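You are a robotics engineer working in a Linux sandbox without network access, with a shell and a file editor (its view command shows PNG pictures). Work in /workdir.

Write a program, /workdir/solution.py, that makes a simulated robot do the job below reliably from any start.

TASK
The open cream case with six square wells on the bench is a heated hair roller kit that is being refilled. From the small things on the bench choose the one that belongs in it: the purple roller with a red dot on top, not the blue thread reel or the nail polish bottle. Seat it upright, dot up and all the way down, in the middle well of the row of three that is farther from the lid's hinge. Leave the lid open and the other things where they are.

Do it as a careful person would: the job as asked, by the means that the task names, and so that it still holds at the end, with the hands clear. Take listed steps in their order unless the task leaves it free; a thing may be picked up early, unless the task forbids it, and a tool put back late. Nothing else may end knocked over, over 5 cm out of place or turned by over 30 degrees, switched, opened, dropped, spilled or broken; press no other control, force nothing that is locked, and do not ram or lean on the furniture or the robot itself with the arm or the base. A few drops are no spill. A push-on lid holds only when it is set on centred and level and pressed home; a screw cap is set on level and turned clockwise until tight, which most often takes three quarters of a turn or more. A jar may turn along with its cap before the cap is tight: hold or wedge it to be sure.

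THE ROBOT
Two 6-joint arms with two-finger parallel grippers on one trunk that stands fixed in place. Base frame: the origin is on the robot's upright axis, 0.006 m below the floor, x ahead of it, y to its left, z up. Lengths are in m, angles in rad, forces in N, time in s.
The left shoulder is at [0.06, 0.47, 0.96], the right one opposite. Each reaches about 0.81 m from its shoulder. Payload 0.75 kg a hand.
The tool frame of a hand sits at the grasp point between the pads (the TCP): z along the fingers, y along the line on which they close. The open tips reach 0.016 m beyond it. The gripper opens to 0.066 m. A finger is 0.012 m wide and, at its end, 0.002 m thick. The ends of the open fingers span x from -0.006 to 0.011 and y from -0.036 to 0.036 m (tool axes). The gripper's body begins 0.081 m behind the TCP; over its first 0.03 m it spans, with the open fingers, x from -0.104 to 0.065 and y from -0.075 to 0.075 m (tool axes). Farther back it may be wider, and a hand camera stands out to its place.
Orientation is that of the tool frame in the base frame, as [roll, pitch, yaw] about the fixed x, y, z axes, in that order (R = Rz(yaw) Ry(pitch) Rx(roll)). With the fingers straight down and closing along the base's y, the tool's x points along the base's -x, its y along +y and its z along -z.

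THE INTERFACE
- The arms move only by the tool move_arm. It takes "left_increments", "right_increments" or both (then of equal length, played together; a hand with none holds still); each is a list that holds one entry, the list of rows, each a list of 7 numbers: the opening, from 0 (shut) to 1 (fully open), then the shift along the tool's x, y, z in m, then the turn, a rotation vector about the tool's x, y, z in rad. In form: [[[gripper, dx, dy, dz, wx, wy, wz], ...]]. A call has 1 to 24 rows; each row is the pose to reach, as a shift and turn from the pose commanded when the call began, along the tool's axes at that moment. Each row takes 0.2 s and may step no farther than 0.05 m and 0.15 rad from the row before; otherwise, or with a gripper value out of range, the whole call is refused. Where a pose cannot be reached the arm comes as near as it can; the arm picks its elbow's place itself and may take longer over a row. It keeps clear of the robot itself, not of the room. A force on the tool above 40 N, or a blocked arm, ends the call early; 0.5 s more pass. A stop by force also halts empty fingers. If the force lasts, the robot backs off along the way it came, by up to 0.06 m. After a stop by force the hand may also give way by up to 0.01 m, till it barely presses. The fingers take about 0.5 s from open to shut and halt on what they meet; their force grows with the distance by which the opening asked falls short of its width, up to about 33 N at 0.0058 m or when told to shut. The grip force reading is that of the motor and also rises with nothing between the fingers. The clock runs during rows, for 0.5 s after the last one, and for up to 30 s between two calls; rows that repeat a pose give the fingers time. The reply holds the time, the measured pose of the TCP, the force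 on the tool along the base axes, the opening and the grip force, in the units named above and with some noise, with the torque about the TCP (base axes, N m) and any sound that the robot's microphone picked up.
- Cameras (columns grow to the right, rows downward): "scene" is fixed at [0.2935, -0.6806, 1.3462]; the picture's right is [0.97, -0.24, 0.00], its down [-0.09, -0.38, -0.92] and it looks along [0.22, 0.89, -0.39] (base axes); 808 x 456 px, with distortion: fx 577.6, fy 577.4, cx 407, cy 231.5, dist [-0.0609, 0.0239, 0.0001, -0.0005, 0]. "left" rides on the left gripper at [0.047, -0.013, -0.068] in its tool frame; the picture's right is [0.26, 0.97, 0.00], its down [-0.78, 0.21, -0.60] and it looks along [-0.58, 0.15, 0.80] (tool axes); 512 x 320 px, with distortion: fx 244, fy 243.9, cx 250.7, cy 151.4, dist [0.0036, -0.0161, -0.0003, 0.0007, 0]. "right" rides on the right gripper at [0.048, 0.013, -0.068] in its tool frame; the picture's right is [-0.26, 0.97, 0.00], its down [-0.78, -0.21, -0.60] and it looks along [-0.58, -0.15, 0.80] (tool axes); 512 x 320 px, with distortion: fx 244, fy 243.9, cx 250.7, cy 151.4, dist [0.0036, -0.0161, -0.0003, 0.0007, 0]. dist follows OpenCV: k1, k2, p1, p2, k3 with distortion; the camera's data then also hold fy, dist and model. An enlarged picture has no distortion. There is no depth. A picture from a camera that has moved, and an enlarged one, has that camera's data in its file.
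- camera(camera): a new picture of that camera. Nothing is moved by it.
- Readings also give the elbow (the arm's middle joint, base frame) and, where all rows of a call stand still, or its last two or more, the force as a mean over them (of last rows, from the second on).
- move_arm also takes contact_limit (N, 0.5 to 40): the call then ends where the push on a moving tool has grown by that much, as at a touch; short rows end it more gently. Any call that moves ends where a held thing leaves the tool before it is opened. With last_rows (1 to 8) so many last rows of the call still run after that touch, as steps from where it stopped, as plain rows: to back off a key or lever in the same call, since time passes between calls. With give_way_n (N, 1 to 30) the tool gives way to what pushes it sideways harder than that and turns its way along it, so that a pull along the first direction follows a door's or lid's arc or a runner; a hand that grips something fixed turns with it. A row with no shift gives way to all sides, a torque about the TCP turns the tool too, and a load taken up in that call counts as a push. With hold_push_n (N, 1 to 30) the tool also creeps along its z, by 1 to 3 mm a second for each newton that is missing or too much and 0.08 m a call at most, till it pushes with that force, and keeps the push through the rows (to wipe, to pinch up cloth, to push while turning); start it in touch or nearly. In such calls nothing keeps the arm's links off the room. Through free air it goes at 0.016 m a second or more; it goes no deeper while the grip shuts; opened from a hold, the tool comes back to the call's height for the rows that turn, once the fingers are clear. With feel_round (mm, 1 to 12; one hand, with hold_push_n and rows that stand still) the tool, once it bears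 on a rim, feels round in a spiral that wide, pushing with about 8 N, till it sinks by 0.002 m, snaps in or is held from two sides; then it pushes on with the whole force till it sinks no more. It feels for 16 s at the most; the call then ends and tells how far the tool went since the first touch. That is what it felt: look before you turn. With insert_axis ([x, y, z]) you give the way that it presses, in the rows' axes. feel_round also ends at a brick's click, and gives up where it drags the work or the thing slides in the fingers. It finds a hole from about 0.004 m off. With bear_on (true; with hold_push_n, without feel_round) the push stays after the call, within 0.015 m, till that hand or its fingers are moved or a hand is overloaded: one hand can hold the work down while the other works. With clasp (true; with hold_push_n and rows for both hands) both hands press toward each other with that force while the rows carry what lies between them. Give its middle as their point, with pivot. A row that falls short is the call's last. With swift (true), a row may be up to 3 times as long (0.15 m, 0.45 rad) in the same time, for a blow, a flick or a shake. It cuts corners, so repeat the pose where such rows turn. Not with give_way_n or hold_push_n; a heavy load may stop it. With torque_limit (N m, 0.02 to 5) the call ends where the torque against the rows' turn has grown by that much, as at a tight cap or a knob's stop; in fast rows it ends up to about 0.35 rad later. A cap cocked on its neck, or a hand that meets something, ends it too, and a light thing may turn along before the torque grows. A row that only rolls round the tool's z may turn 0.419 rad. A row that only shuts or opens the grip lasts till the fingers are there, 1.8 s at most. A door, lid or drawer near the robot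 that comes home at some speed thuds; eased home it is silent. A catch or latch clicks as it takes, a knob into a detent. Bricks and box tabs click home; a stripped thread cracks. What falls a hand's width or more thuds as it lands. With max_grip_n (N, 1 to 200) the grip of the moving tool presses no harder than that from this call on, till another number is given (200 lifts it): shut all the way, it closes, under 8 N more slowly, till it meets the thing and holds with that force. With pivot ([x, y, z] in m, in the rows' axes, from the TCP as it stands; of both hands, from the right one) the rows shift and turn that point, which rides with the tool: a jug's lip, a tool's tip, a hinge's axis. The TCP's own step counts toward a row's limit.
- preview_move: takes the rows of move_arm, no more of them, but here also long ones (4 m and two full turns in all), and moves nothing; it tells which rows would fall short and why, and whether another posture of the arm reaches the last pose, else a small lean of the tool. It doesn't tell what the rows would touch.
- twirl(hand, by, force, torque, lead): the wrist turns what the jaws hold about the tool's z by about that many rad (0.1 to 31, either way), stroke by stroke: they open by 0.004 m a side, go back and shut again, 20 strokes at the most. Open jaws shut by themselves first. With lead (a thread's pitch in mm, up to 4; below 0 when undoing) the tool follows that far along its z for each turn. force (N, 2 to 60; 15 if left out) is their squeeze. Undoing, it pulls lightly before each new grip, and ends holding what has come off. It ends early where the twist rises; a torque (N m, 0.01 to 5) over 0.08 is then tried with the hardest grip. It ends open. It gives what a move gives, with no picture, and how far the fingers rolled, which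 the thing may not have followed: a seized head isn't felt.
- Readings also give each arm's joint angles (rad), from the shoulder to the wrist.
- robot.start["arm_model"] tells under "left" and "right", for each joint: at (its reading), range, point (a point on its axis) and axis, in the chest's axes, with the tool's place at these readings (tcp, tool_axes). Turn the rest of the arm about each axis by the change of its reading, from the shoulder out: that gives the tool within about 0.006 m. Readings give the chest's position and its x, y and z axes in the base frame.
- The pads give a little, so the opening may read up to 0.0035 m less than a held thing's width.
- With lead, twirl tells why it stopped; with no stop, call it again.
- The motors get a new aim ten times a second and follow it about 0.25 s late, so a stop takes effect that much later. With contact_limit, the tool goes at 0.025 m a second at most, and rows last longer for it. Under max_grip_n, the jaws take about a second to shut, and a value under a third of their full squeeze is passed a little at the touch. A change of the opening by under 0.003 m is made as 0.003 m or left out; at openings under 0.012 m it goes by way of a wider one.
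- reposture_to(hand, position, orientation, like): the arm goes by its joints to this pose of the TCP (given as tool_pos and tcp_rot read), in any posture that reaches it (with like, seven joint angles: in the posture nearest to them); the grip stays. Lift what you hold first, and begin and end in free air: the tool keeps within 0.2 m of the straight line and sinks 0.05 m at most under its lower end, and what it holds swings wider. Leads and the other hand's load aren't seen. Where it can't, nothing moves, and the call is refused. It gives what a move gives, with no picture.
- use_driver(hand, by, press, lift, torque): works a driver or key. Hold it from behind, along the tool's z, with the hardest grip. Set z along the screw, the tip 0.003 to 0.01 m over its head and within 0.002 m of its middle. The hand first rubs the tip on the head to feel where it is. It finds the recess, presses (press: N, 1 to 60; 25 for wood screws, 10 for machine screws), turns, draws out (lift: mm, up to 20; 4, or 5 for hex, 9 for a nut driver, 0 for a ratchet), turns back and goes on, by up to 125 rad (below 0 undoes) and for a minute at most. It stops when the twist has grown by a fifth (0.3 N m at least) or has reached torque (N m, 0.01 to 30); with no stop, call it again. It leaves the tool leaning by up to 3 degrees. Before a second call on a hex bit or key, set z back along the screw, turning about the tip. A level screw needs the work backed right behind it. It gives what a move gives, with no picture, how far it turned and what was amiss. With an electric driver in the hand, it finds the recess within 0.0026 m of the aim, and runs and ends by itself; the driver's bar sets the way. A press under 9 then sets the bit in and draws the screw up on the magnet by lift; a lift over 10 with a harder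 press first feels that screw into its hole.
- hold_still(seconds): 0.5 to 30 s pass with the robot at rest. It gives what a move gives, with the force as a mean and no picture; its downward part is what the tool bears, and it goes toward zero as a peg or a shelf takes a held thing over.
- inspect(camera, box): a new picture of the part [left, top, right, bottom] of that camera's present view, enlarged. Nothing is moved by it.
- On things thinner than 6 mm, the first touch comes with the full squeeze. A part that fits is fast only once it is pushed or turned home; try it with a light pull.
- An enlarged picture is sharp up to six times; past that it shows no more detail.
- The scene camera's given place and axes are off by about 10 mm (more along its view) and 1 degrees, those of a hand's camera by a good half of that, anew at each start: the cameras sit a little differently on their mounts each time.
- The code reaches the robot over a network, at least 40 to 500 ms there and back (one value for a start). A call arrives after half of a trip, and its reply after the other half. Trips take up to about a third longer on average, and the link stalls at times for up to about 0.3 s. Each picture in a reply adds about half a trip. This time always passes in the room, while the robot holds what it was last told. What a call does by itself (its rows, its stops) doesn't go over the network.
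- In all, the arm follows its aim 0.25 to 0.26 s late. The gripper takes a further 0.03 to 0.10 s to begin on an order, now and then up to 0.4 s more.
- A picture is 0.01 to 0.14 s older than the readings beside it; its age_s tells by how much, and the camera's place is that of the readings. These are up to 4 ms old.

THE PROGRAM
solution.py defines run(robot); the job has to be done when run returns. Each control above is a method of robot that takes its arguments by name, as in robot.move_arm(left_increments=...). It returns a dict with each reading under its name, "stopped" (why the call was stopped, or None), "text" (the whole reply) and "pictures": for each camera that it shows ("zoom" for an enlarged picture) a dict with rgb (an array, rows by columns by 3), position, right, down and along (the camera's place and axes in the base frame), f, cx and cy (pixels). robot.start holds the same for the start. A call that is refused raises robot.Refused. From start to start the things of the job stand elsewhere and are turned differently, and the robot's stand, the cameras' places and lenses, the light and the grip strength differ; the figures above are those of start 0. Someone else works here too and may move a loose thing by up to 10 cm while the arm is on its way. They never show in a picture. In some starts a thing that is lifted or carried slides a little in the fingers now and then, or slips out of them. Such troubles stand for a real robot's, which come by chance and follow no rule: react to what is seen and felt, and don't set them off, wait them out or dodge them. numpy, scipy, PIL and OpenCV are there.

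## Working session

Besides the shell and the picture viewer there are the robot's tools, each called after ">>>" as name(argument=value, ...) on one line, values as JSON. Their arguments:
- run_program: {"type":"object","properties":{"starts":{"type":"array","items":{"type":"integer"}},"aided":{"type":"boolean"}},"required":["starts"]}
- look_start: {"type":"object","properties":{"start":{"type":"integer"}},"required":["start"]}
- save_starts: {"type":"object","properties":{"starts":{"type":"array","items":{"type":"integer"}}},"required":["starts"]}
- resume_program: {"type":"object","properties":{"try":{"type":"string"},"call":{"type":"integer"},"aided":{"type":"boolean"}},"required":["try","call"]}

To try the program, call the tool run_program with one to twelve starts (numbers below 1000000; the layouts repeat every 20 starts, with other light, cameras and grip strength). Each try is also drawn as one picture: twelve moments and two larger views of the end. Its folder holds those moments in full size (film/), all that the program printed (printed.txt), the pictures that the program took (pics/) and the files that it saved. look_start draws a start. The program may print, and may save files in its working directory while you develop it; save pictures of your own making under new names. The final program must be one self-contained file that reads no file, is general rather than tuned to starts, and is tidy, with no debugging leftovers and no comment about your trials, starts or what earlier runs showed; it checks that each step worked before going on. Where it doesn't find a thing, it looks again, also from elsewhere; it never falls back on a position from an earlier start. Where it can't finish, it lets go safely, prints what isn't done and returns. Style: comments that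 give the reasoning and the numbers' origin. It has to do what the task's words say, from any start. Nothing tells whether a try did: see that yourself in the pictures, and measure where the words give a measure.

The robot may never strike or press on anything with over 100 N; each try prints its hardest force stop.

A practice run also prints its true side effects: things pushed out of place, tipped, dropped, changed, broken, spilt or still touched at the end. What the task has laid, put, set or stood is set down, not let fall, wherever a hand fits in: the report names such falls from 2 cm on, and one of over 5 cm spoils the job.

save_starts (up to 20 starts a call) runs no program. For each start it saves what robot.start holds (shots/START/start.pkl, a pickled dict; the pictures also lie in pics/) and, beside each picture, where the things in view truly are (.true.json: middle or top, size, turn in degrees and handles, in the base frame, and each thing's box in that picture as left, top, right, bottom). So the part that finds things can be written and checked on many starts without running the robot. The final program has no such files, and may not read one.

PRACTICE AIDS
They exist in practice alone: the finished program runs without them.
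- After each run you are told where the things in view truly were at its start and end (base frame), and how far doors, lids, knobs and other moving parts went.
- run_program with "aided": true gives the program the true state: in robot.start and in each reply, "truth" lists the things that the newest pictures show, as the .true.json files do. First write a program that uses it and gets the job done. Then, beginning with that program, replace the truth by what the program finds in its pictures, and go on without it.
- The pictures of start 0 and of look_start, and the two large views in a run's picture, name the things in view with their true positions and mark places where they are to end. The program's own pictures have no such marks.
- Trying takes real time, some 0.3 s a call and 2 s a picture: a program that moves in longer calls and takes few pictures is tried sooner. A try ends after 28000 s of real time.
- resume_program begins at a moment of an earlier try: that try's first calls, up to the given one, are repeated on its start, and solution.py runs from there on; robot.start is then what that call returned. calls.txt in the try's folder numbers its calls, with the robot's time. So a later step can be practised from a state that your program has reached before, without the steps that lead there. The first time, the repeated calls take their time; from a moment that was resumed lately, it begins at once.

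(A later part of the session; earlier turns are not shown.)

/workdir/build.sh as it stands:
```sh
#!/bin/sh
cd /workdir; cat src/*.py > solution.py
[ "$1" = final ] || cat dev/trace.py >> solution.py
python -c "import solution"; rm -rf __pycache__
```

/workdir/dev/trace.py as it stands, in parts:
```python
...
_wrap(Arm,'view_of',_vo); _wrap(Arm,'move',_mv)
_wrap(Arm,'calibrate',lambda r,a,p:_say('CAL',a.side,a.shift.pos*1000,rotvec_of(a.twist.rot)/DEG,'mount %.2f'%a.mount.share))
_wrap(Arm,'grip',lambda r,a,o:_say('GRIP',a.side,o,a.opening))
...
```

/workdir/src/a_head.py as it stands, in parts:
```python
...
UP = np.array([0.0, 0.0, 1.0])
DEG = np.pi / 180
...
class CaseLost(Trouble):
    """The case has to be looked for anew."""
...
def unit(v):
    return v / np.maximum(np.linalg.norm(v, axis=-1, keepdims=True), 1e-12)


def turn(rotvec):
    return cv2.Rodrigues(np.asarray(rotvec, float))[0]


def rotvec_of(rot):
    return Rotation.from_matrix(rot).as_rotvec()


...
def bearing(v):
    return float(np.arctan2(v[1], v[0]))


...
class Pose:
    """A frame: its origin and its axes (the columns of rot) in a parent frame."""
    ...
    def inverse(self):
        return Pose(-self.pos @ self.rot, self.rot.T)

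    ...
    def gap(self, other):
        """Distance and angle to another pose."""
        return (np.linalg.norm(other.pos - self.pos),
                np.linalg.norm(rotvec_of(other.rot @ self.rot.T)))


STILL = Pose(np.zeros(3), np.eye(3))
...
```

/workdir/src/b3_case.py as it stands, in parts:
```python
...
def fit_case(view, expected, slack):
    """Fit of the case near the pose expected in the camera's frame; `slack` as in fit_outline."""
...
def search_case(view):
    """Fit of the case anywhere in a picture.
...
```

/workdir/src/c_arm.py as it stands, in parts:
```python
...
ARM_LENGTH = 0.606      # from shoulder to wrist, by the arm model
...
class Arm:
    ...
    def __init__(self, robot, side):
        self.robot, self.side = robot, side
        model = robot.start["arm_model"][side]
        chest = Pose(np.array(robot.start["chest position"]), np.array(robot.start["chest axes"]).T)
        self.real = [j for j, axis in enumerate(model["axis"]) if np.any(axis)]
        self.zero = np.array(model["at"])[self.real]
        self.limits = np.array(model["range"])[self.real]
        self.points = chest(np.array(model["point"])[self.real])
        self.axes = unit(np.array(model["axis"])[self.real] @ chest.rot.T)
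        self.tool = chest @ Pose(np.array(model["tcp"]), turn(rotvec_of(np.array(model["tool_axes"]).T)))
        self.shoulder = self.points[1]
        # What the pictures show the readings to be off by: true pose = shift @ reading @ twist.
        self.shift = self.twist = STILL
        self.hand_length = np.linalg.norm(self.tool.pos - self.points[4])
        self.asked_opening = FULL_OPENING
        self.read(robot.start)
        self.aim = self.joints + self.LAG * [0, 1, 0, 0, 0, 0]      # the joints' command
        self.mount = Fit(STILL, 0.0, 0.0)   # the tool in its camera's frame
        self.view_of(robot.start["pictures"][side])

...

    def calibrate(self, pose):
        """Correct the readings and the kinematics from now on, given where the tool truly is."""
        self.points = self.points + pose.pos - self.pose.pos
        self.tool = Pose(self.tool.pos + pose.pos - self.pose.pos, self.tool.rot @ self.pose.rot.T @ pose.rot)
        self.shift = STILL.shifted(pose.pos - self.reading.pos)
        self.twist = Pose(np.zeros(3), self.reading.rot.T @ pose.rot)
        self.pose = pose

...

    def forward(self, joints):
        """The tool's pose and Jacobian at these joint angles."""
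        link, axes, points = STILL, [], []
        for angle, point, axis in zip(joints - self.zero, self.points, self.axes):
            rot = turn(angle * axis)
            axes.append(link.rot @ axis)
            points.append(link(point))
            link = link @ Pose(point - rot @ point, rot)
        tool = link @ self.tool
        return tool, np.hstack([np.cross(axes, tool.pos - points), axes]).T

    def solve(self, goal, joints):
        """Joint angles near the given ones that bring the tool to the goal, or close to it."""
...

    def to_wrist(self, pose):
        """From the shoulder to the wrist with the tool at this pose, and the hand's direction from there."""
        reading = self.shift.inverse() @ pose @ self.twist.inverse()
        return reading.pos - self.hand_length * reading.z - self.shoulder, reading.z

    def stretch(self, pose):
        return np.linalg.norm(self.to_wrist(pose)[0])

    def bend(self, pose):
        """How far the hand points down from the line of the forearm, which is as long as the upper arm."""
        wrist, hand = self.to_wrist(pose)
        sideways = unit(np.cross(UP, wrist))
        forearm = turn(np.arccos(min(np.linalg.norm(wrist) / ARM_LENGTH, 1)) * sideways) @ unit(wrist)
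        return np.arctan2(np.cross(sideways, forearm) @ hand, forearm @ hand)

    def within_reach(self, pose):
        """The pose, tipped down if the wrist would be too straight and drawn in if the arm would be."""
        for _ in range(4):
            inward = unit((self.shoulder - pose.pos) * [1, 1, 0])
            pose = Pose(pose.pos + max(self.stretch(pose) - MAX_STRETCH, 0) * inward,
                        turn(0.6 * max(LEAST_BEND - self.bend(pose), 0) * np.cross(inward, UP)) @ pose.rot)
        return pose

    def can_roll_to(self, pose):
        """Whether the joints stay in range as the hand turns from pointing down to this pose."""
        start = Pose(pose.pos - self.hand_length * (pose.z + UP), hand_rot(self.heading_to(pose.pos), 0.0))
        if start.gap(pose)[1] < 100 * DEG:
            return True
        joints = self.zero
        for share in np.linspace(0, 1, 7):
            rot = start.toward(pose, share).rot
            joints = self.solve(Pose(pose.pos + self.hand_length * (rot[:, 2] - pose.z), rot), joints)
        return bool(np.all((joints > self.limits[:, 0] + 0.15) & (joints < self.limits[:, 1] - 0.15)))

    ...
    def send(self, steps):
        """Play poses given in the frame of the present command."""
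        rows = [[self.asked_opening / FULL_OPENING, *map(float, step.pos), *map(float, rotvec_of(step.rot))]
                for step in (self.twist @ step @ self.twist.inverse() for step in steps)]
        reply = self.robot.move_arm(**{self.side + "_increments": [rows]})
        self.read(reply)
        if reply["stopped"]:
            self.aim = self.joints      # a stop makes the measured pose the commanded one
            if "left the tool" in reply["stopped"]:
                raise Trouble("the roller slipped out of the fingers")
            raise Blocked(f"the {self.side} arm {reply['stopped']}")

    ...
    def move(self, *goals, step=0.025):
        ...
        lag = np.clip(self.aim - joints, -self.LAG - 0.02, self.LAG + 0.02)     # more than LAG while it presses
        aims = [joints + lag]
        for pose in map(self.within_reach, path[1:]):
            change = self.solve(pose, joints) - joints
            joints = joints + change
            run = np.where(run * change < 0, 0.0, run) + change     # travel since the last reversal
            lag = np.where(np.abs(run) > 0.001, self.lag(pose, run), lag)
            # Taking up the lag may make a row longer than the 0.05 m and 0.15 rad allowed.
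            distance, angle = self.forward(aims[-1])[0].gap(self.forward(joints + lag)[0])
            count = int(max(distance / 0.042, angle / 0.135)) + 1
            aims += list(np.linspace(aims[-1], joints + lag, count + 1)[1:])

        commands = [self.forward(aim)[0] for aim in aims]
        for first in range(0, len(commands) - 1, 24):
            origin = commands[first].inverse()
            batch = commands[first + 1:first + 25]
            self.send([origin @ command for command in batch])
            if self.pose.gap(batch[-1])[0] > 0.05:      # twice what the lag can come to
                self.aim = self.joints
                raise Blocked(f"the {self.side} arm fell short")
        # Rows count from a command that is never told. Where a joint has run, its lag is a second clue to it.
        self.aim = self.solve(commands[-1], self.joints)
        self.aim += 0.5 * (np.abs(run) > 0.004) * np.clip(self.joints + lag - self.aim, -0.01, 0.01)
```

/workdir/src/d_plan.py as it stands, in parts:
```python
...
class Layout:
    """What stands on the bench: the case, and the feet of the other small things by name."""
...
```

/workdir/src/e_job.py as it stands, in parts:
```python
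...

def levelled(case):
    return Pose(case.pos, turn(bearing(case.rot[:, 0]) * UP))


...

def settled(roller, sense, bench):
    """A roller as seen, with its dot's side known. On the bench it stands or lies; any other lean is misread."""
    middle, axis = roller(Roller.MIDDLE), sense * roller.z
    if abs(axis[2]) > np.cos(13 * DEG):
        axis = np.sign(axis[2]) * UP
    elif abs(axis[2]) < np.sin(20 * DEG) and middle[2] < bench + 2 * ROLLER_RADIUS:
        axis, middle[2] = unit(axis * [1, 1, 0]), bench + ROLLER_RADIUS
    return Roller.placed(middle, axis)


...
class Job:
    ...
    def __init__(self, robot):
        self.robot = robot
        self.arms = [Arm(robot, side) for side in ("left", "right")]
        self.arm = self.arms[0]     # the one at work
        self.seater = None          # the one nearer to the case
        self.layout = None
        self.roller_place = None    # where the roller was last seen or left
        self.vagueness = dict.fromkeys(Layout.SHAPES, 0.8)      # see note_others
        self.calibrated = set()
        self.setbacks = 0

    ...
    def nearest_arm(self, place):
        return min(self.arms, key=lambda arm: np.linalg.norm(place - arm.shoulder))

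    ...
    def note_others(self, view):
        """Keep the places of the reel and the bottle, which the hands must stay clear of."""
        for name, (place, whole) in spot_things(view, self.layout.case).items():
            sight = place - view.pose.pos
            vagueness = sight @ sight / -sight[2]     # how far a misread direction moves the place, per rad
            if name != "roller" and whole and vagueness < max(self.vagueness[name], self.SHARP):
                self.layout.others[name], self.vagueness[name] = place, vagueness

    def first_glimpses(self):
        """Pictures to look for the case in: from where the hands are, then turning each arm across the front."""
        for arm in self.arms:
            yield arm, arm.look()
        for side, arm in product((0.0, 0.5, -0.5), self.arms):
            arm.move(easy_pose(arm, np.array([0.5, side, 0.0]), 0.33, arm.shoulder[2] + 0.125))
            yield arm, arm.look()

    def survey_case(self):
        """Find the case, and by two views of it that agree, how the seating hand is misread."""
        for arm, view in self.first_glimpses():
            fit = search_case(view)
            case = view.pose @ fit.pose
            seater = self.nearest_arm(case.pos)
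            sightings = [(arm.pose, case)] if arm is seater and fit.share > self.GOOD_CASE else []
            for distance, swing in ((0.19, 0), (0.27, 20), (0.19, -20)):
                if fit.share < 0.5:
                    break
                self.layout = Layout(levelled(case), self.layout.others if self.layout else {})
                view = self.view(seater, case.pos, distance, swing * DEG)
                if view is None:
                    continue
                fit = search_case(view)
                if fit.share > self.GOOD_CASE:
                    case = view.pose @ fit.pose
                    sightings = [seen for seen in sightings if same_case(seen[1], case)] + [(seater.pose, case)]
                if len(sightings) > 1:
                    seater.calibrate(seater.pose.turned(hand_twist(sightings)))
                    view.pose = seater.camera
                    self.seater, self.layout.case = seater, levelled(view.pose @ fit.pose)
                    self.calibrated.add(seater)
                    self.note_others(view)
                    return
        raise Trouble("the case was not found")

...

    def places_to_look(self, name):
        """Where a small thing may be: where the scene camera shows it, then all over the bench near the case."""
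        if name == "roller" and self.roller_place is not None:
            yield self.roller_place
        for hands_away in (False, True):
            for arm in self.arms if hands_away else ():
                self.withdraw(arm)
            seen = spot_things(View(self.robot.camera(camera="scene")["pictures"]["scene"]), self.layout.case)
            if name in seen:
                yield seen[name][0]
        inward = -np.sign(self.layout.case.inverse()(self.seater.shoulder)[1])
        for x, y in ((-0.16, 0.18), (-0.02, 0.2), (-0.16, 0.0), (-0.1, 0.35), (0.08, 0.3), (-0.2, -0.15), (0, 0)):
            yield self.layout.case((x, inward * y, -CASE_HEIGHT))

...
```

```bash
cd /workdir && cp -r src /tmp/src_before_jointcal && python - <<'E'
def sub(f,a,b):
    s=open(f).read(); assert s.count(a)==1,(f,a,s.count(a)); open(f,'w').write(s.replace(a,b))
def between(f,a,b,new):
    s=open(f).read(); i=s.index(a); j=s.index(b,i); open(f,'w').write(s[:i]+new+s[j:])
A='src/c_arm.py'; J='src/e_job.py'
sub(A,'''        # What the pictures show the readings to be off by: true pose = shift @ reading @ twist.
        self.shift = self.twist = STILL
''','''        self.offsets = np.zeros(6)      # true joint angles less their readings, as the pictures show them
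''')
between(A,'    def calibrate(self, pose):','    def forward(','''    def calibrate(self, offsets):
        change, self.offsets = offsets - self.offsets, offsets
        self.joints, self.aim = self.joints + change, self.aim + change
        self.pose = self.tool_at(self.joints)

    def read(self, reply):
        self.reading = Pose(np.array(reply[self.side + "_tool_pos"]),
                            Rotation.from_euler("xyz", reply[self.side + "_tcp_rot"]).as_matrix())
        # The pose is read more finely than the joints, so they are derived from it.
        self.joints = self.solve(self.reading, np.array(reply[self.side + "_joint angles"])[self.real]) + self.offsets
        self.pose = self.tool_at(self.joints)
        self.opening = reply[self.side + "_opening"]

    def tool_at(self, joints):
        return self.forward(joints)[0]

''')
between(A,'    def to_wrist(','    def within_reach(','''    def to_wrist(self, pose):
        """From the shoulder to the wrist, with the tool at this pose."""
        return pose.pos - self.hand_length * pose.z - self.shoulder

    def stretch(self, pose):
        return np.linalg.norm(self.to_wrist(pose))

    def bend(self, pose):
        """How far the hand is read to point down from the forearm, which is as long as the upper arm."""
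        wrist = self.to_wrist(pose)
        sideways = unit(np.cross(UP, wrist))
        forearm = turn(np.arccos(min(np.linalg.norm(wrist) / ARM_LENGTH, 1)) * sideways) @ unit(wrist)
        return np.arctan2(np.cross(sideways, forearm) @ pose.z, forearm @ pose.z) - self.offsets[4]

''')
sub(A,'''        return bool(np.all((joints > self.limits[:, 0] + 0.15) & (joints < self.limits[:, 1] - 0.15)))''','''        low, high = self.limits.T + self.offsets
        return bool(np.all((joints > low + 0.15) & (joints < high - 0.15)))''')
sub(A,'''                for step in (self.twist @ step @ self.twist.inverse() for step in steps)]''','''                for step in steps]''')
sub(A,'''self.forward(aims[-1])[0].gap(self.forward(joints + lag)[0])''','''self.tool_at(aims[-1]).gap(self.tool_at(joints + lag))''')
sub(A,'''[self.forward(aim)[0] for aim in aims]''','''[self.tool_at(aim - self.offsets) for aim in aims]''')
between(J,'def levelled(case):','def settled(','''def level_pose(x, y, z, yaw):
    return Pose(np.array([x, y, z]), turn(yaw * UP))


@dataclass
class Sighting:
    """The case as one hand saw it."""
    arm: Arm
    joints: np.ndarray  # as read
    case: Pose          # in the tool frame

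    @classmethod
    def now(cls, arm, fit):
        return cls(arm, arm.joints - arm.offsets, arm.mount.pose.inverse() @ fit.pose)

    def placed(self):
        """The case in the base frame, levelled."""
        case = self.arm.tool_at(self.joints + self.arm.offsets) @ self.case
        return level_pose(*case.pos, bearing(case.rot[:, 0]))

    def agrees_with(self, other):
        """Two sightings may differ by what a hand's misread direction, 6 degrees or more, does to each."""
        distance, angle = self.placed().gap(other.placed())
        return distance < 0.06 and angle < 15 * DEG


def calibrate(arms, sightings):
    """Correct the arms' joint readings so that all sightings show one level case; returns its pose.

    Each term is divided by its likely size. The hands are degrees off but the fingertips only
    millimetres, which leaves the joints near the shoulder less play than those of the wrist.
    """
    def unpack(unknowns):
        return guess @ level_pose(*unknowns[:4]), dict(zip(arms, unknowns[4:].reshape(-1, 6)))

    def misfit(unknowns):
        case, offsets = unpack(unknowns)
        terms = [(offsets[arm] - arm.offsets) / DEG / [1, 1, 1.5, 3, 2, 3] for arm in arms]
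        for seen in sightings:
            tool = seen.arm.tool_at(seen.joints + offsets[seen.arm])
            miss = case.inverse() @ tool @ seen.case
            terms += [miss.pos / 0.0025, rotvec_of(miss.rot) / (0.7 * DEG),
                      (tool.pos - seen.arm.tool_at(seen.joints).pos) / 0.006]
        return np.hstack(terms)

    guess = sightings[-1].placed()
    case, offsets = unpack(least_squares(misfit, np.zeros(4 + 6 * len(arms))).x)
    for arm in arms:
        arm.calibrate(offsets[arm])
    return case


''')
between(J,'    def survey_case(self):','    def places_to_look(','''    def calibrate(self, view):
        """Take in the sightings so far, and what else the working hand's picture shows."""
        self.layout.case = calibrate(self.arms, self.sightings)
        view.pose = self.arm.camera
        self.note_others(view)

    def survey_case(self):
        """Find the case, and by two views of it that agree, how the seating arm is misread."""
        for arm, view in self.first_glimpses():
            fit = search_case(view)
            if fit.share < 0.5:
                continue
            seen = Sighting.now(arm, fit)
            seater = self.nearest_arm(seen.placed().pos)
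            self.sightings = [seen] if arm is seater and fit.share > self.GOOD_CASE else []
            for distance, swing in ((0.19, 0), (0.27, 20), (0.19, -20)):
                self.layout = Layout(seen.placed(), self.layout.others if self.layout else {})
                view = self.view(seater, self.layout.case.pos, distance, swing * DEG)
                if view is None:
                    continue
                fit = search_case(view)
                if fit.share < 0.5:
                    break
                if fit.share > self.GOOD_CASE:
                    seen = Sighting.now(seater, fit)
                    self.sightings = [*filter(seen.agrees_with, self.sightings), seen]
                if len(self.sightings) > 1:
                    self.seater, self.readied = seater, {seater}
                    self.calibrate(view)
                    return
        raise CaseLost("the case was not found")

    def ready(self, arm):
        """Before the second arm works, match its readings to the first one's by a look at the case."""
        for swing in () if arm in self.readied else (0, -20):
            view = self.view(arm, self.layout.case.pos, 0.19, swing * DEG)
            fit = view and fit_case(view, view.pose.inverse() @ self.layout.case, (0.02, 5 * DEG))
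            if fit and fit.share > 0.6:     # from the side, fewer edges show
                self.sightings.append(Sighting.now(arm, fit))
                self.calibrate(view)
                break
        self.readied.add(arm)
        return arm

''')
sub(J,'''        self.calibrated = set()
''','''        self.sightings = []         # of the case where it stands now
        self.readied = set()        # the arms that have looked at it there
''')
sub('dev/trace.py',"a.shift.pos*1000,rotvec_of(a.twist.rot)/DEG","a.offsets/DEG")
E
grep -n "twist\|\.shift\b\|levelled\|calibrated" src/*.py; ./build.sh
```

```text
src/e_job.py:19:        """The case in the base frame, levelled."""
```

>>> run_program(starts=[110,130,137,126])

```text
start 110: the program ran to its end; ended at 378 s after 288 calls; force stops 0; side effects: none; picture: runs/014_start110/film.png
truly, at the start (base frame, m): hair roller middle [0.622, -0.095, 0.873], turned -131.0 degrees; roller set front middle well top [0.51, 0.091, 0.885], turned -88.0 degrees; thread reel middle [0.385, -0.024, 0.861], turned -178.0 degrees; roller set switch middle [0.471, 0.029, 0.867], turned to -0.0 degrees (shut 0.0, open 16.0); lid middle [0.39, -0.134, 0.891], turned -178.0 degrees; heated roller set middle [0.541, 0.092, 0.87], turned -88.0 degrees; nail polish bottle middle [0.39, -0.134, 0.858], turned -178.0 degrees; polishing brush middle [0.552, 0.308, 0.966], turned to 0.0 degrees (shut 0.0, open 360.0); heated roller set lid middle [0.669, 0.097, 0.967], turned to 97.3 degrees (shut 0.0, open 100.0); shoe polisher middle [0.55, 0.378, 0.958], turned -88.0 degrees
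truly, at the end (base frame, m): hair roller middle [0.402, 0.086, 0.873], turned -91.0 degrees; roller set front middle well top [0.51, 0.091, 0.885], turned -88.0 degrees; roller set switch middle [0.471, 0.029, 0.867], turned to -0.0 degrees (shut 0.0, open 16.0); thread reel middle [0.385, -0.024, 0.861], turned -178.0 degrees; heated roller set middle [0.541, 0.092, 0.87], turned -88.0 degrees; lid middle [0.39, -0.134, 0.891], turned -178.0 degrees; polishing brush middle [0.552, 0.308, 0.966], turned to 0.0 degrees (shut 0.0, open 360.0); nail polish bottle middle [0.39, -0.134, 0.858], turned -178.0 degrees; heated roller set lid middle [0.669, 0.097, 0.967], turned to 97.3 degrees (shut 0.0, open 100.0); heated roller set cord middle [0.677, 0.016, 0.852]; shoe duster middle [0.522, -0.266, 0.844], its own corners [[0.648, -0.186, 0.846], [0.392, -0.204, 0.844], [0.397, -0.336, 0.844], [0.653, -0.318, 0.846]], 100% lying open; shoe polisher middle [0.55, 0.378, 0.958], turned -88.0 degrees; heated roller set plug middle [0.78, 0.045, 0.858], turned -27.0 degrees; valet bench left top drawer middle [0.456, 0.471, 0.698], slid to 0.0 (shut 0.0, open 0.32)
truly, parts that move: roller set switch turns from 0 (shut) to 16 (open) degrees: -0 at the start, -0 to -0 on the way, -0 at the end; polishing brush turns from 0 (shut) to 360 (open) degrees: 0 at the start, 0 to 0 on the way, 0 at the end; heated roller set lid turns from 0 (shut) to 100 (open) degrees: 97.3 at the start, 97.3 to 97.3 on the way, 97.3 at the end; locker three door turns from 0 (shut) to 88 (open) degrees: 0 at the start, 0 to 0 on the way, 0 at the end; locker two door turns from 0 (shut) to 88 (open) degrees: 0 at the start, 0 to 0 on the way, 0 at the end; valet bench left top drawer slides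 from 0 (shut) to 320 (open) mm: 0 at the start, 0 to 0 on the way, 0 at the end
Starting over: the fingers did not get round the roller.
Starting over: the fingers did not get round the roller.
Starting over: the fingers did not get round the roller.
Starting over: the fingers did not get round the roller.
Starting over: the fingers did not get round the roller.
Starting over: the fingers did not get round the roller.
Starting over: the fingers did not get round the roller.
Starting over: the fingers did not get round the roller.
Starting over: the fingers did not get round the roller.
Starting over: the fingers did not get round the roller.
Starting over: the fingers did not get round the roller.
Starting over: the fingers did not get round the roller.
Starting over: the fingers did not get round the roller.
Starting over: the fingers did not get round the roller.
Starting over: the fingers did not get round the roller.
Not done: the roller is not seated in its well (the fingers did not get round the roller).

start 130: the program ran to its end; ended at 357 s after 256 calls; force stops 0; side effects: none; picture: runs/014_start130/film.png
truly, at the start (base frame, m): hair roller middle [0.622, -0.095, 0.873], turned -131.0 degrees; roller set front middle well top [0.51, 0.091, 0.885], turned -88.0 degrees; lid middle [0.39, -0.134, 0.891], turned -178.0 degrees; nail polish bottle middle [0.39, -0.134, 0.858], turned -178.0 degrees; thread reel middle [0.385, -0.024, 0.861], turned -178.0 degrees; roller set switch middle [0.471, 0.029, 0.867], turned to -0.0 degrees (shut 0.0, open 16.0); shoe duster middle [0.522, -0.266, 0.844], its own corners [[0.648, -0.186, 0.846], [0.392, -0.204, 0.844], [0.397, -0.336, 0.844], [0.653, -0.318, 0.846]], 100%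 lying open; heated roller set middle [0.541, 0.092, 0.87], turned -88.0 degrees; polishing brush middle [0.552, 0.308, 0.966], turned to 0.0 degrees (shut 0.0, open 360.0); shoe polisher switch middle [0.47, 0.43, 0.941], turned to -0.0 degrees (shut 0.0, open 16.0); heated roller set lid middle [0.669, 0.097, 0.967], turned to 97.3 degrees (shut 0.0, open 100.0); locker four door middle [0.57, -0.183, 1.425], turned to 0.0 degrees (shut 0.0, open 88.0)
truly, at the end (base frame, m): hair roller middle [0.565, -0.104, 0.873], turned -129.0 degrees; roller set front middle well top [0.51, 0.091, 0.885], turned -88.0 degrees; shoe duster middle [0.522, -0.266, 0.844], its own corners [[0.648, -0.186, 0.846], [0.392, -0.204, 0.844], [0.397, -0.336, 0.844], [0.653, -0.318, 0.846]], 100% lying open; lid middle [0.39, -0.134, 0.891], turned -178.0 degrees; nail polish bottle middle [0.39, -0.134, 0.858], turned -178.0 degrees; roller set switch middle [0.471, 0.029, 0.867], turned to -0.0 degrees (shut 0.0, open 16.0); heated roller set cord middle [0.677, 0.016, 0.852]; thread reel middle [0.385, -0.024, 0.861], turned -178.0 degrees; heated roller set middle [0.541, 0.092, 0.87], turned -88.0 degrees; heated roller set lid middle [0.669, 0.097, 0.967], turned to 97.3 degrees (shut 0.0, open 100.0); shoe polisher switch middle [0.47, 0.43, 0.941], turned to -0.0 degrees (shut 0.0, open 16.0); polishing brush middle [0.552, 0.308, 0.966], turned to 0.0 degrees (shut 0.0, open 360.0); heated roller set plug middle [0.78, 0.045, 0.858], turned -27.0 degrees; shoe polisher middle [0.55, 0.378, 0.958], turned -88.0 degrees; locker two door middle [0.549, 0.337, 1.425], turned to 0.0 degrees (shut 0.0, open 88.0)
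truly, parts that move: roller set switch turns from 0 (shut) to 16 (open) degrees: -0 at the start, -0 to -0 on the way, -0 at the end; polishing brush turns from 0 (shut) to 360 (open) degrees: 0 at the start, 0 to 0 on the way, 0 at the end; shoe polisher switch turns from 0 (shut) to 16 (open) degrees: -0 at the start, -0 to -0 on the way, -0 at the end; heated roller set lid turns from 0 (shut) to 100 (open) degrees: 97.3 at the start, 97.3 to 97.3 on the way, 97.3 at the end; locker four door turns from 0 (shut) to 88 (open) degrees: 0 at the start, 0 to 0 on the way, 0 at the end; locker three door turns from 0 (shut) to 88 (open) degrees: 0 at the start, 0 to 0 on the way, 0 at the end; locker two door turns from 0 (shut) to 88 (open) degrees: 0 at the start, 0 to 0 on the way, 0 at the end
Starting over: the roller is no longer where it was.
Starting over: the fingers did not get round the roller.
Starting over: the fingers did not get round the roller.
Starting over: the fingers did not get round the roller.
Starting over: the fingers did not get round the roller.
Starting over: the fingers did not get round the roller.
Starting over: the fingers did not get round the roller.
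Starting over: the fingers did not get round the roller.
Starting over: the fingers did not get round the roller.
Starting over: the fingers did not get round the roller.
Starting over: the fingers did not get round the roller.
Starting over: the fingers did not get round the roller.
Starting over: the fingers did not get round the roller.
Starting over: the fingers did not get round the roller.
Starting over: the fingers did not get round the roller.
Starting over: the fingers did not get round the roller.
Not done: the roller is not seated in its well (the fingers did not get round the roller).

start 137: the program ran to its end; ended at 352 s after 256 calls; force stops 0; side effects: none; picture: runs/014_start137/film.png
truly, at the start (base frame, m): hair roller middle [0.515, -0.063, 0.884], turned 35.0 degrees; roller set front middle well top [0.555, 0.087, 0.896], turned -97.0 degrees; lid middle [0.4, -0.116, 0.902], turned 173.0 degrees; thread reel middle [0.413, -0.007, 0.872], turned 173.0 degrees; nail polish bottle middle [0.4, -0.116, 0.869], turned 173.0 degrees; roller set switch middle [0.506, 0.033, 0.877], turned to -0.0 degrees (shut 0.0, open 16.0); heated roller set middle [0.585, 0.084, 0.881], turned -97.0 degrees; shoe duster middle [0.51, -0.267, 0.855], its own corners [[0.647, -0.208, 0.856], [0.391, -0.186, 0.855], [0.375, -0.317, 0.855], [0.631, -0.339, 0.857]], 100% lying open; polishing brush middle [0.631, 0.295, 0.977], turned to 0.0 degrees (shut 0.0, open 360.0)
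truly, at the end (base frame, m): hair roller middle [0.488, -0.123, 0.884], turned 74.0 degrees; roller set front middle well top [0.555, 0.088, 0.896], turned -97.0 degrees; lid middle [0.4, -0.116, 0.902], turned 173.0 degrees; nail polish bottle middle [0.4, -0.116, 0.869], turned 173.0 degrees; shoe duster middle [0.51, -0.267, 0.855], its own corners [[0.647, -0.208, 0.856], [0.391, -0.186, 0.855], [0.375, -0.317, 0.855], [0.631, -0.339, 0.857]], 100% lying open; thread reel middle [0.413, -0.007, 0.872], turned 173.0 degrees; roller set switch middle [0.505, 0.034, 0.877], turned to -0.0 degrees (shut 0.0, open 16.0); heated roller set middle [0.585, 0.084, 0.881], turned -97.0 degrees; heated roller set cord middle [0.71, -0.002, 0.862]; heated roller set lid middle [0.715, 0.068, 0.975], turned to 100.0 degrees (shut 0.0, open 100.0); polishing brush middle [0.631, 0.295, 0.977], turned to 0.0 degrees (shut 0.0, open 360.0); heated roller set plug middle [0.78, 0.061, 0.869], turned -2.0 degrees; shoe polisher middle [0.639, 0.364, 0.968], turned -97.0 degrees
truly, parts that move: roller set switch turns from 0 (shut) to 16 (open) degrees: -0 at the start, -0 to -0 on the way, -0 at the end; polishing brush turns from 0 (shut) to 360 (open) degrees: 0 at the start, 0 to 0 on the way, 0 at the end; heated roller set lid turns from 0 (shut) to 100 (open) degrees: 100 at the start, 100 to 100 on the way, 100 at the end; locker three door turns from 0 (shut) to 88 (open) degrees: 0 at the start, 0 to 0 on the way, 0 at the end; shoe polisher switch turns from 0 (shut) to 16 (open) degrees: -0 at the start, -0 to -0 on the way, -0 at the end
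Starting over: the fingers did not get round the roller.
Starting over: the fingers did not get round the roller.
Starting over: the fingers did not get round the roller.
Starting over: the fingers did not get round the roller.
Starting over: the left arm fell short.
Starting over: the fingers did not get round the roller.
Starting over: the fingers did not get round the roller.
Starting over: the left arm fell short.
Starting over: the fingers did not get round the roller.
Starting over: the fingers did not get round the roller.
Starting over: the fingers did not get round the roller.
Starting over: the fingers did not get round the roller.
Starting over: the fingers did not get round the roller.
Starting over: the fingers did not get round the roller.
Starting over: the fingers did not get round the roller.
Starting over: the fingers did not get round the roller.
Not done: the roller is not seated in its well (the fingers did not get round the roller).

start 126: the program ran to its end; ended at 456 s after 281 calls; force stops 0; side effects: none; picture: runs/014_start126/film.png
truly, at the start (base frame, m): hair roller middle [0.449, 0.021, 0.882], turned 90.0 degrees; roller set front middle well top [0.558, 0.202, 0.894], turned -85.0 degrees; lid middle [0.45, -0.029, 0.901], turned -175.0 degrees; nail polish bottle middle [0.45, -0.029, 0.867], turned -175.0 degrees; thread reel middle [0.44, 0.08, 0.87], turned -175.0 degrees; roller set switch middle [0.522, 0.138, 0.876], turned to -0.0 degrees (shut 0.0, open 16.0); heated roller set middle [0.589, 0.205, 0.879], turned -85.0 degrees; shoe duster middle [0.59, -0.153, 0.853], its own corners [[0.712, -0.067, 0.855], [0.457, -0.099, 0.853], [0.469, -0.231, 0.854], [0.724, -0.198, 0.855]],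 100% lying open; polishing brush middle [0.588, 0.421, 0.975], turned to 0.0 degrees (shut 0.0, open 360.0); locker three door middle [0.608, 0.191, 1.434], turned to 0.0 degrees (shut 0.0, open 88.0); heated roller set lid middle [0.706, 0.216, 0.983], turned to 89.0 degrees (shut 0.0, open 100.0); shoe polisher switch middle [0.499, 0.538, 0.95], turned to -0.0 degrees (shut 0.0, open 16.0)
truly, at the end (base frame, m): hair roller middle [0.389, 0.01, 0.882], turned 126.0 degrees; roller set front middle well top [0.558, 0.202, 0.894], turned -85.0 degrees; lid middle [0.45, -0.029, 0.901], turned -175.0 degrees; thread reel middle [0.44, 0.08, 0.87], turned -175.0 degrees; nail polish bottle middle [0.45, -0.029, 0.867], turned -175.0 degrees; roller set switch middle [0.522, 0.138, 0.876], turned to -0.0 degrees (shut 0.0, open 16.0); heated roller set middle [0.589, 0.205, 0.879], turned -85.0 degrees; shoe duster middle [0.59, -0.153, 0.853], its own corners [[0.712, -0.067, 0.855], [0.457, -0.099, 0.853], [0.469, -0.231, 0.854], [0.724, -0.198, 0.855]], 100% lying open; heated roller set lid middle [0.706, 0.216, 0.983], turned to 89.0 degrees (shut 0.0, open 100.0); heated roller set cord middle [0.729, 0.148, 0.86]
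truly, parts that move: roller set switch turns from 0 (shut) to 16 (open) degrees: -0 at the start, -0 to -0 on the way, -0 at the end; polishing brush turns from 0 (shut) to 360 (open) degrees: 0 at the start, 0 to 0 on the way, 0 at the end; locker three door turns from 0 (shut) to 88 (open) degrees: 0 at the start, 0 to 0 on the way, 0 at the end; heated roller set lid turns from 0 (shut) to 100 (open) degrees: 89 at the start, 89 to 89 on the way, 89 at the end; shoe polisher switch turns from 0 (shut) to 16 (open) degrees: -0 at the start, -0 to -0 on the way, -0 at the end; valet bench right door turns from 0 (shut) to 100 (open) degrees: 0 at the start, 0 to 0 on the way, 0 at the end
Starting over: the fingers did not get round the roller.
Starting over: the fingers did not get round the roller.
Starting over: the fingers did not get round the roller.
Starting over: the fingers did not get round the roller.
Starting over: the fingers did not get round the roller.
Starting over: the fingers did not get round the roller.
Starting over: the fingers did not get round the roller.
Starting over: the fingers did not get round the roller.
Starting over: the fingers did not get round the roller.
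Starting over: the fingers did not get round the roller.
Starting over: the fingers did not get round the roller.
Starting over: the fingers did not get round the roller.
Starting over: the fingers did not get round the roller.
Starting over: the fingers did not get round the roller.
Starting over: the fingers did not get round the roller.
Starting over: the fingers did not get round the roller.
Not done: the roller is not seated in its well (the fingers did not get round the roller).
```

```bash
cd /workdir && python - <<'E'
def sub(f,a,b):
    s=open(f).read(); assert s.count(a)==1,(f,a,s.count(a)); open(f,'w').write(s.replace(a,b))
A='src/c_arm.py'
sub(A,'''        self.aim = self.solve(commands[-1], self.joints)
        self.aim += 0.5 * (np.abs(run) > 0.004) * np.clip(self.joints + lag - self.aim, -0.01, 0.01)
''','''        self.aim = aims[-1] + 0.5 * (np.abs(run) > 0.004) * np.clip(self.joints + lag - aims[-1], -0.01, 0.01)
''')
sub(A,"if self.pose.gap(batch[-1])","if self.reading.gap(batch[-1])")
E
./build.sh; grep CAL runs/014*/trace.txt
```

```text
runs/014_start110/trace.txt:CAL left [-2.2 0.1 0.1 6.5 0.4 5.1] mount 1.00
runs/014_start110/trace.txt:CAL right [ 0. 0. -0. 0. -0. -0.] mount 0.83
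runs/014_start110/trace.txt:CAL left [-2.6 0.1 -0.1 6.8 0.5 5.6] mount 1.00
runs/014_start110/trace.txt:CAL right [ 0.1 0.4 -0.1 -1. -0.4 2.7] mount 0.95
runs/014_start126/trace.txt:CAL left [ 1. 0.4 -0.2 -2.9 1.5 -0.7] mount 0.96
runs/014_start126/trace.txt:CAL right [-0. -0. 0. 0. -0. -0.] mount 0.99
runs/014_start126/trace.txt:CAL left [ 1.1 0.8 -0.9 -3.1 1.8 -0.4] mount 0.96
runs/014_start126/trace.txt:CAL right [ 0.5 0. 0.3 -0.2 0.7 -1.9] mount 0.99
runs/014_start130/trace.txt:CAL left [-2.1 0.1 0. 6.4 0.3 5.1] mount 1.00
runs/014_start130/trace.txt:CAL right [-0. -0. -0. -0. 0. 0.] mount 0.98
runs/014_start130/trace.txt:CAL left [-2.5 0.1 -0.2 6.7 0.4 5.6] mount 1.00
runs/014_start130/trace.txt:CAL right [ 0. 0.4 0. -1. -0.7 2.6] mount 0.98
runs/014_start137/trace.txt:CAL left [ 1. 0.6 -0.5 -2.9 2.2 0.5] mount 1.00
runs/014_start137/trace.txt:CAL right [-0. -0. 0. -0. 0. -0.] mount 0.98
runs/014_start137/trace.txt:CAL left [ 1. 0.9 -1. -3.1 2.6 0.6] mount 1.00
runs/014_start137/trace.txt:CAL right [-0.5 -0.3 0.1 2.8 1. -0.2] mount 0.98
```

>>> run_program(starts=[110,137,126])

```text
start 110: the program ran to its end; ended at 113 s after 70 calls; force stops 0; side effects: none; picture: runs/015_start110/film.png
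truly, at the start (base frame, m): hair roller middle [0.622, -0.095, 0.873], turned -131.0 degrees; roller set front middle well top [0.51, 0.091, 0.885], turned -88.0 degrees; thread reel middle [0.385, -0.024, 0.861], turned -178.0 degrees; roller set switch middle [0.471, 0.029, 0.867], turned to -0.0 degrees (shut 0.0, open 16.0); lid middle [0.39, -0.134, 0.891], turned -178.0 degrees; heated roller set middle [0.541, 0.092, 0.87], turned -88.0 degrees; nail polish bottle middle [0.39, -0.134, 0.858], turned -178.0 degrees; polishing brush middle [0.552, 0.308, 0.966], turned to 0.0 degrees (shut 0.0, open 360.0); heated roller set lid middle [0.669, 0.097, 0.967], turned to 97.3 degrees (shut 0.0, open 100.0); shoe polisher middle [0.55, 0.378, 0.958], turned -88.0 degrees
truly, at the end (base frame, m): hair roller middle [0.513, 0.089, 0.917], turned -86.0 degrees; roller set front middle well top [0.51, 0.091, 0.885], turned -88.0 degrees; lid middle [0.39, -0.134, 0.891], turned -178.0 degrees; nail polish bottle middle [0.39, -0.134, 0.858], turned -178.0 degrees; polishing brush middle [0.552, 0.308, 0.966], turned to 0.0 degrees (shut 0.0, open 360.0); shoe polisher middle [0.55, 0.378, 0.958], turned -88.0 degrees; thread reel middle [0.385, -0.024, 0.861], turned -178.0 degrees; shoe duster middle [0.522, -0.266, 0.844], its own corners [[0.648, -0.186, 0.846], [0.392, -0.204, 0.844], [0.397, -0.336, 0.844], [0.653, -0.318, 0.846]], 100% lying open; heated roller set middle [0.541, 0.092, 0.87], turned -88.0 degrees; roller set switch middle [0.471, 0.029, 0.867], turned to -0.0 degrees (shut 0.0, open 16.0); heated roller set lid middle [0.669, 0.097, 0.967], turned to 97.4 degrees (shut 0.0, open 100.0); locker two door middle [0.549, 0.337, 1.425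], turned to 0.0 degrees (shut 0.0, open 88.0)
truly, parts that move: roller set switch turns from 0 (shut) to 16 (open) degrees: -0 at the start, -0 to -0 on the way, -0 at the end; polishing brush turns from 0 (shut) to 360 (open) degrees: 0 at the start, 0 to 0 on the way, 0 at the end; heated roller set lid turns from 0 (shut) to 100 (open) degrees: 97.3 at the start, 97.3 to 97.4 on the way, 97.4 at the end; locker three door turns from 0 (shut) to 88 (open) degrees: 0 at the start, 0 to 0 on the way, 0 at the end; locker two door turns from 0 (shut) to 88 (open) degrees: 0 at the start, 0 to 0 on the way, 0 at the end; valet bench left top drawer slides from 0 (shut) to 320 (open) mm: 0 at the start, 0 to 0 on the way, 0 at the end
Starting over: the roller is no longer where it was.
The roller is seated in the front middle well.

start 137: the program ran to its end; ended at 86 s after 54 calls; force stops 0; side effects: none; picture: runs/015_start137/film.png
truly, at the start (base frame, m): hair roller middle [0.515, -0.063, 0.884], turned 35.0 degrees; roller set front middle well top [0.555, 0.087, 0.896], turned -97.0 degrees; lid middle [0.4, -0.116, 0.902], turned 173.0 degrees; thread reel middle [0.413, -0.007, 0.872], turned 173.0 degrees; nail polish bottle middle [0.4, -0.116, 0.869], turned 173.0 degrees; roller set switch middle [0.506, 0.033, 0.877], turned to -0.0 degrees (shut 0.0, open 16.0); heated roller set middle [0.585, 0.084, 0.881], turned -97.0 degrees; shoe duster middle [0.51, -0.267, 0.855], its own corners [[0.647, -0.208, 0.856], [0.391, -0.186, 0.855], [0.375, -0.317, 0.855], [0.631, -0.339, 0.857]], 100% lying open; polishing brush middle [0.631, 0.295, 0.977], turned to 0.0 degrees (shut 0.0, open 360.0)
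truly, at the end (base frame, m): hair roller middle [0.555, 0.085, 0.928], turned 96.0 degrees; roller set front middle well top [0.555, 0.087, 0.896], turned -97.0 degrees; lid middle [0.4, -0.116, 0.902], turned 173.0 degrees; nail polish bottle middle [0.4, -0.116, 0.869], turned 173.0 degrees; shoe duster middle [0.51, -0.267, 0.855], its own corners [[0.647, -0.208, 0.856], [0.391, -0.186, 0.855], [0.375, -0.317, 0.855], [0.631, -0.339, 0.857]], 100% lying open; polishing brush middle [0.631, 0.295, 0.977], turned to 0.0 degrees (shut 0.0, open 360.0); thread reel middle [0.413, -0.007, 0.872], turned 173.0 degrees; roller set switch middle [0.506, 0.033, 0.877], turned to -0.0 degrees (shut 0.0, open 16.0); shoe polisher middle [0.639, 0.364, 0.968], turned -97.0 degrees; heated roller set middle [0.585, 0.084, 0.881], turned -97.0 degrees
truly, parts that move: roller set switch turns from 0 (shut) to 16 (open) degrees: -0 at the start, -0 to -0 on the way, -0 at the end; polishing brush turns from 0 (shut) to 360 (open) degrees: 0 at the start, 0 to 0 on the way, 0 at the end; heated roller set lid turns from 0 (shut) to 100 (open) degrees: 100 at the start, 100 to 100 on the way, 100 at the end; locker three door turns from 0 (shut) to 88 (open) degrees: 0 at the start, 0 to 0 on the way, 0 at the end; shoe polisher switch turns from 0 (shut) to 16 (open) degrees: -0 at the start, -0 to -0 on the way, -0 at the end
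The roller is seated in the front middle well.

start 126: the program ran to its end; ended at 85 s after 52 calls; force stops 0; side effects: none; picture: runs/015_start126/film.png
truly, at the start (base frame, m): hair roller middle [0.449, 0.021, 0.882], turned 90.0 degrees; roller set front middle well top [0.558, 0.202, 0.894], turned -85.0 degrees; lid middle [0.45, -0.029, 0.901], turned -175.0 degrees; nail polish bottle middle [0.45, -0.029, 0.867], turned -175.0 degrees; thread reel middle [0.44, 0.08, 0.87], turned -175.0 degrees; roller set switch middle [0.522, 0.138, 0.876], turned to -0.0 degrees (shut 0.0, open 16.0); heated roller set middle [0.589, 0.205, 0.879], turned -85.0 degrees; shoe duster middle [0.59, -0.153, 0.853], its own corners [[0.712, -0.067, 0.855], [0.457, -0.099, 0.853], [0.469, -0.231, 0.854], [0.724, -0.198, 0.855]], 100% lying open; polishing brush middle [0.588, 0.421, 0.975], turned to 0.0 degrees (shut 0.0, open 360.0); locker three door middle [0.608, 0.191, 1.434], turned to 0.0 degrees (shut 0.0, open 88.0); heated roller set lid middle [0.706, 0.216, 0.983], turned to 89.0 degrees (shut 0.0, open 100.0); shoe polisher switch middle [0.499, 0.538, 0.95], turned to -0.0 degrees (shut 0.0, open 16.0)
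truly, at the end (base frame, m): hair roller middle [0.561, 0.202, 0.926], turned 135.0 degrees; roller set front middle well top [0.558, 0.202, 0.894], turned -85.0 degrees; polishing brush middle [0.588, 0.421, 0.975], turned to 0.0 degrees (shut 0.0, open 360.0); shoe polisher switch middle [0.499, 0.538, 0.95], turned to -0.0 degrees (shut 0.0, open 16.0); roller set switch middle [0.522, 0.138, 0.876], turned to -0.0 degrees (shut 0.0, open 16.0); lid middle [0.45, -0.029, 0.901], turned -175.0 degrees; thread reel middle [0.44, 0.08, 0.87], turned -175.0 degrees; heated roller set middle [0.589, 0.205, 0.879], turned -85.0 degrees; shoe polisher middle [0.581, 0.491, 0.967], turned -85.0 degrees; nail polish bottle middle [0.45, -0.029, 0.867], turned -175.0 degrees; heated roller set lid middle [0.706, 0.216, 0.983], turned to 89.0 degrees (shut 0.0, open 100.0); shoe duster middle [0.59, -0.153, 0.853], its own corners [[0.712, -0.067, 0.855], [0.457, -0.099, 0.853], [0.469, -0.231, 0.854], [0.724, -0.198, 0.855]], 100% lying open
truly, parts that move: roller set switch turns from 0 (shut) to 16 (open) degrees: -0 at the start, -0 to -0 on the way, -0 at the end; polishing brush turns from 0 (shut) to 360 (open) degrees: 0 at the start, 0 to 0 on the way, 0 at the end; locker three door turns from 0 (shut) to 88 (open) degrees: 0 at the start, 0 to 0 on the way, 0 at the end; heated roller set lid turns from 0 (shut) to 100 (open) degrees: 89 at the start, 89 to 89 on the way, 89 at the end; shoe polisher switch turns from 0 (shut) to 16 (open) degrees: -0 at the start, -0 to -0 on the way, -0 at the end
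The roller is seated in the front middle well.
```

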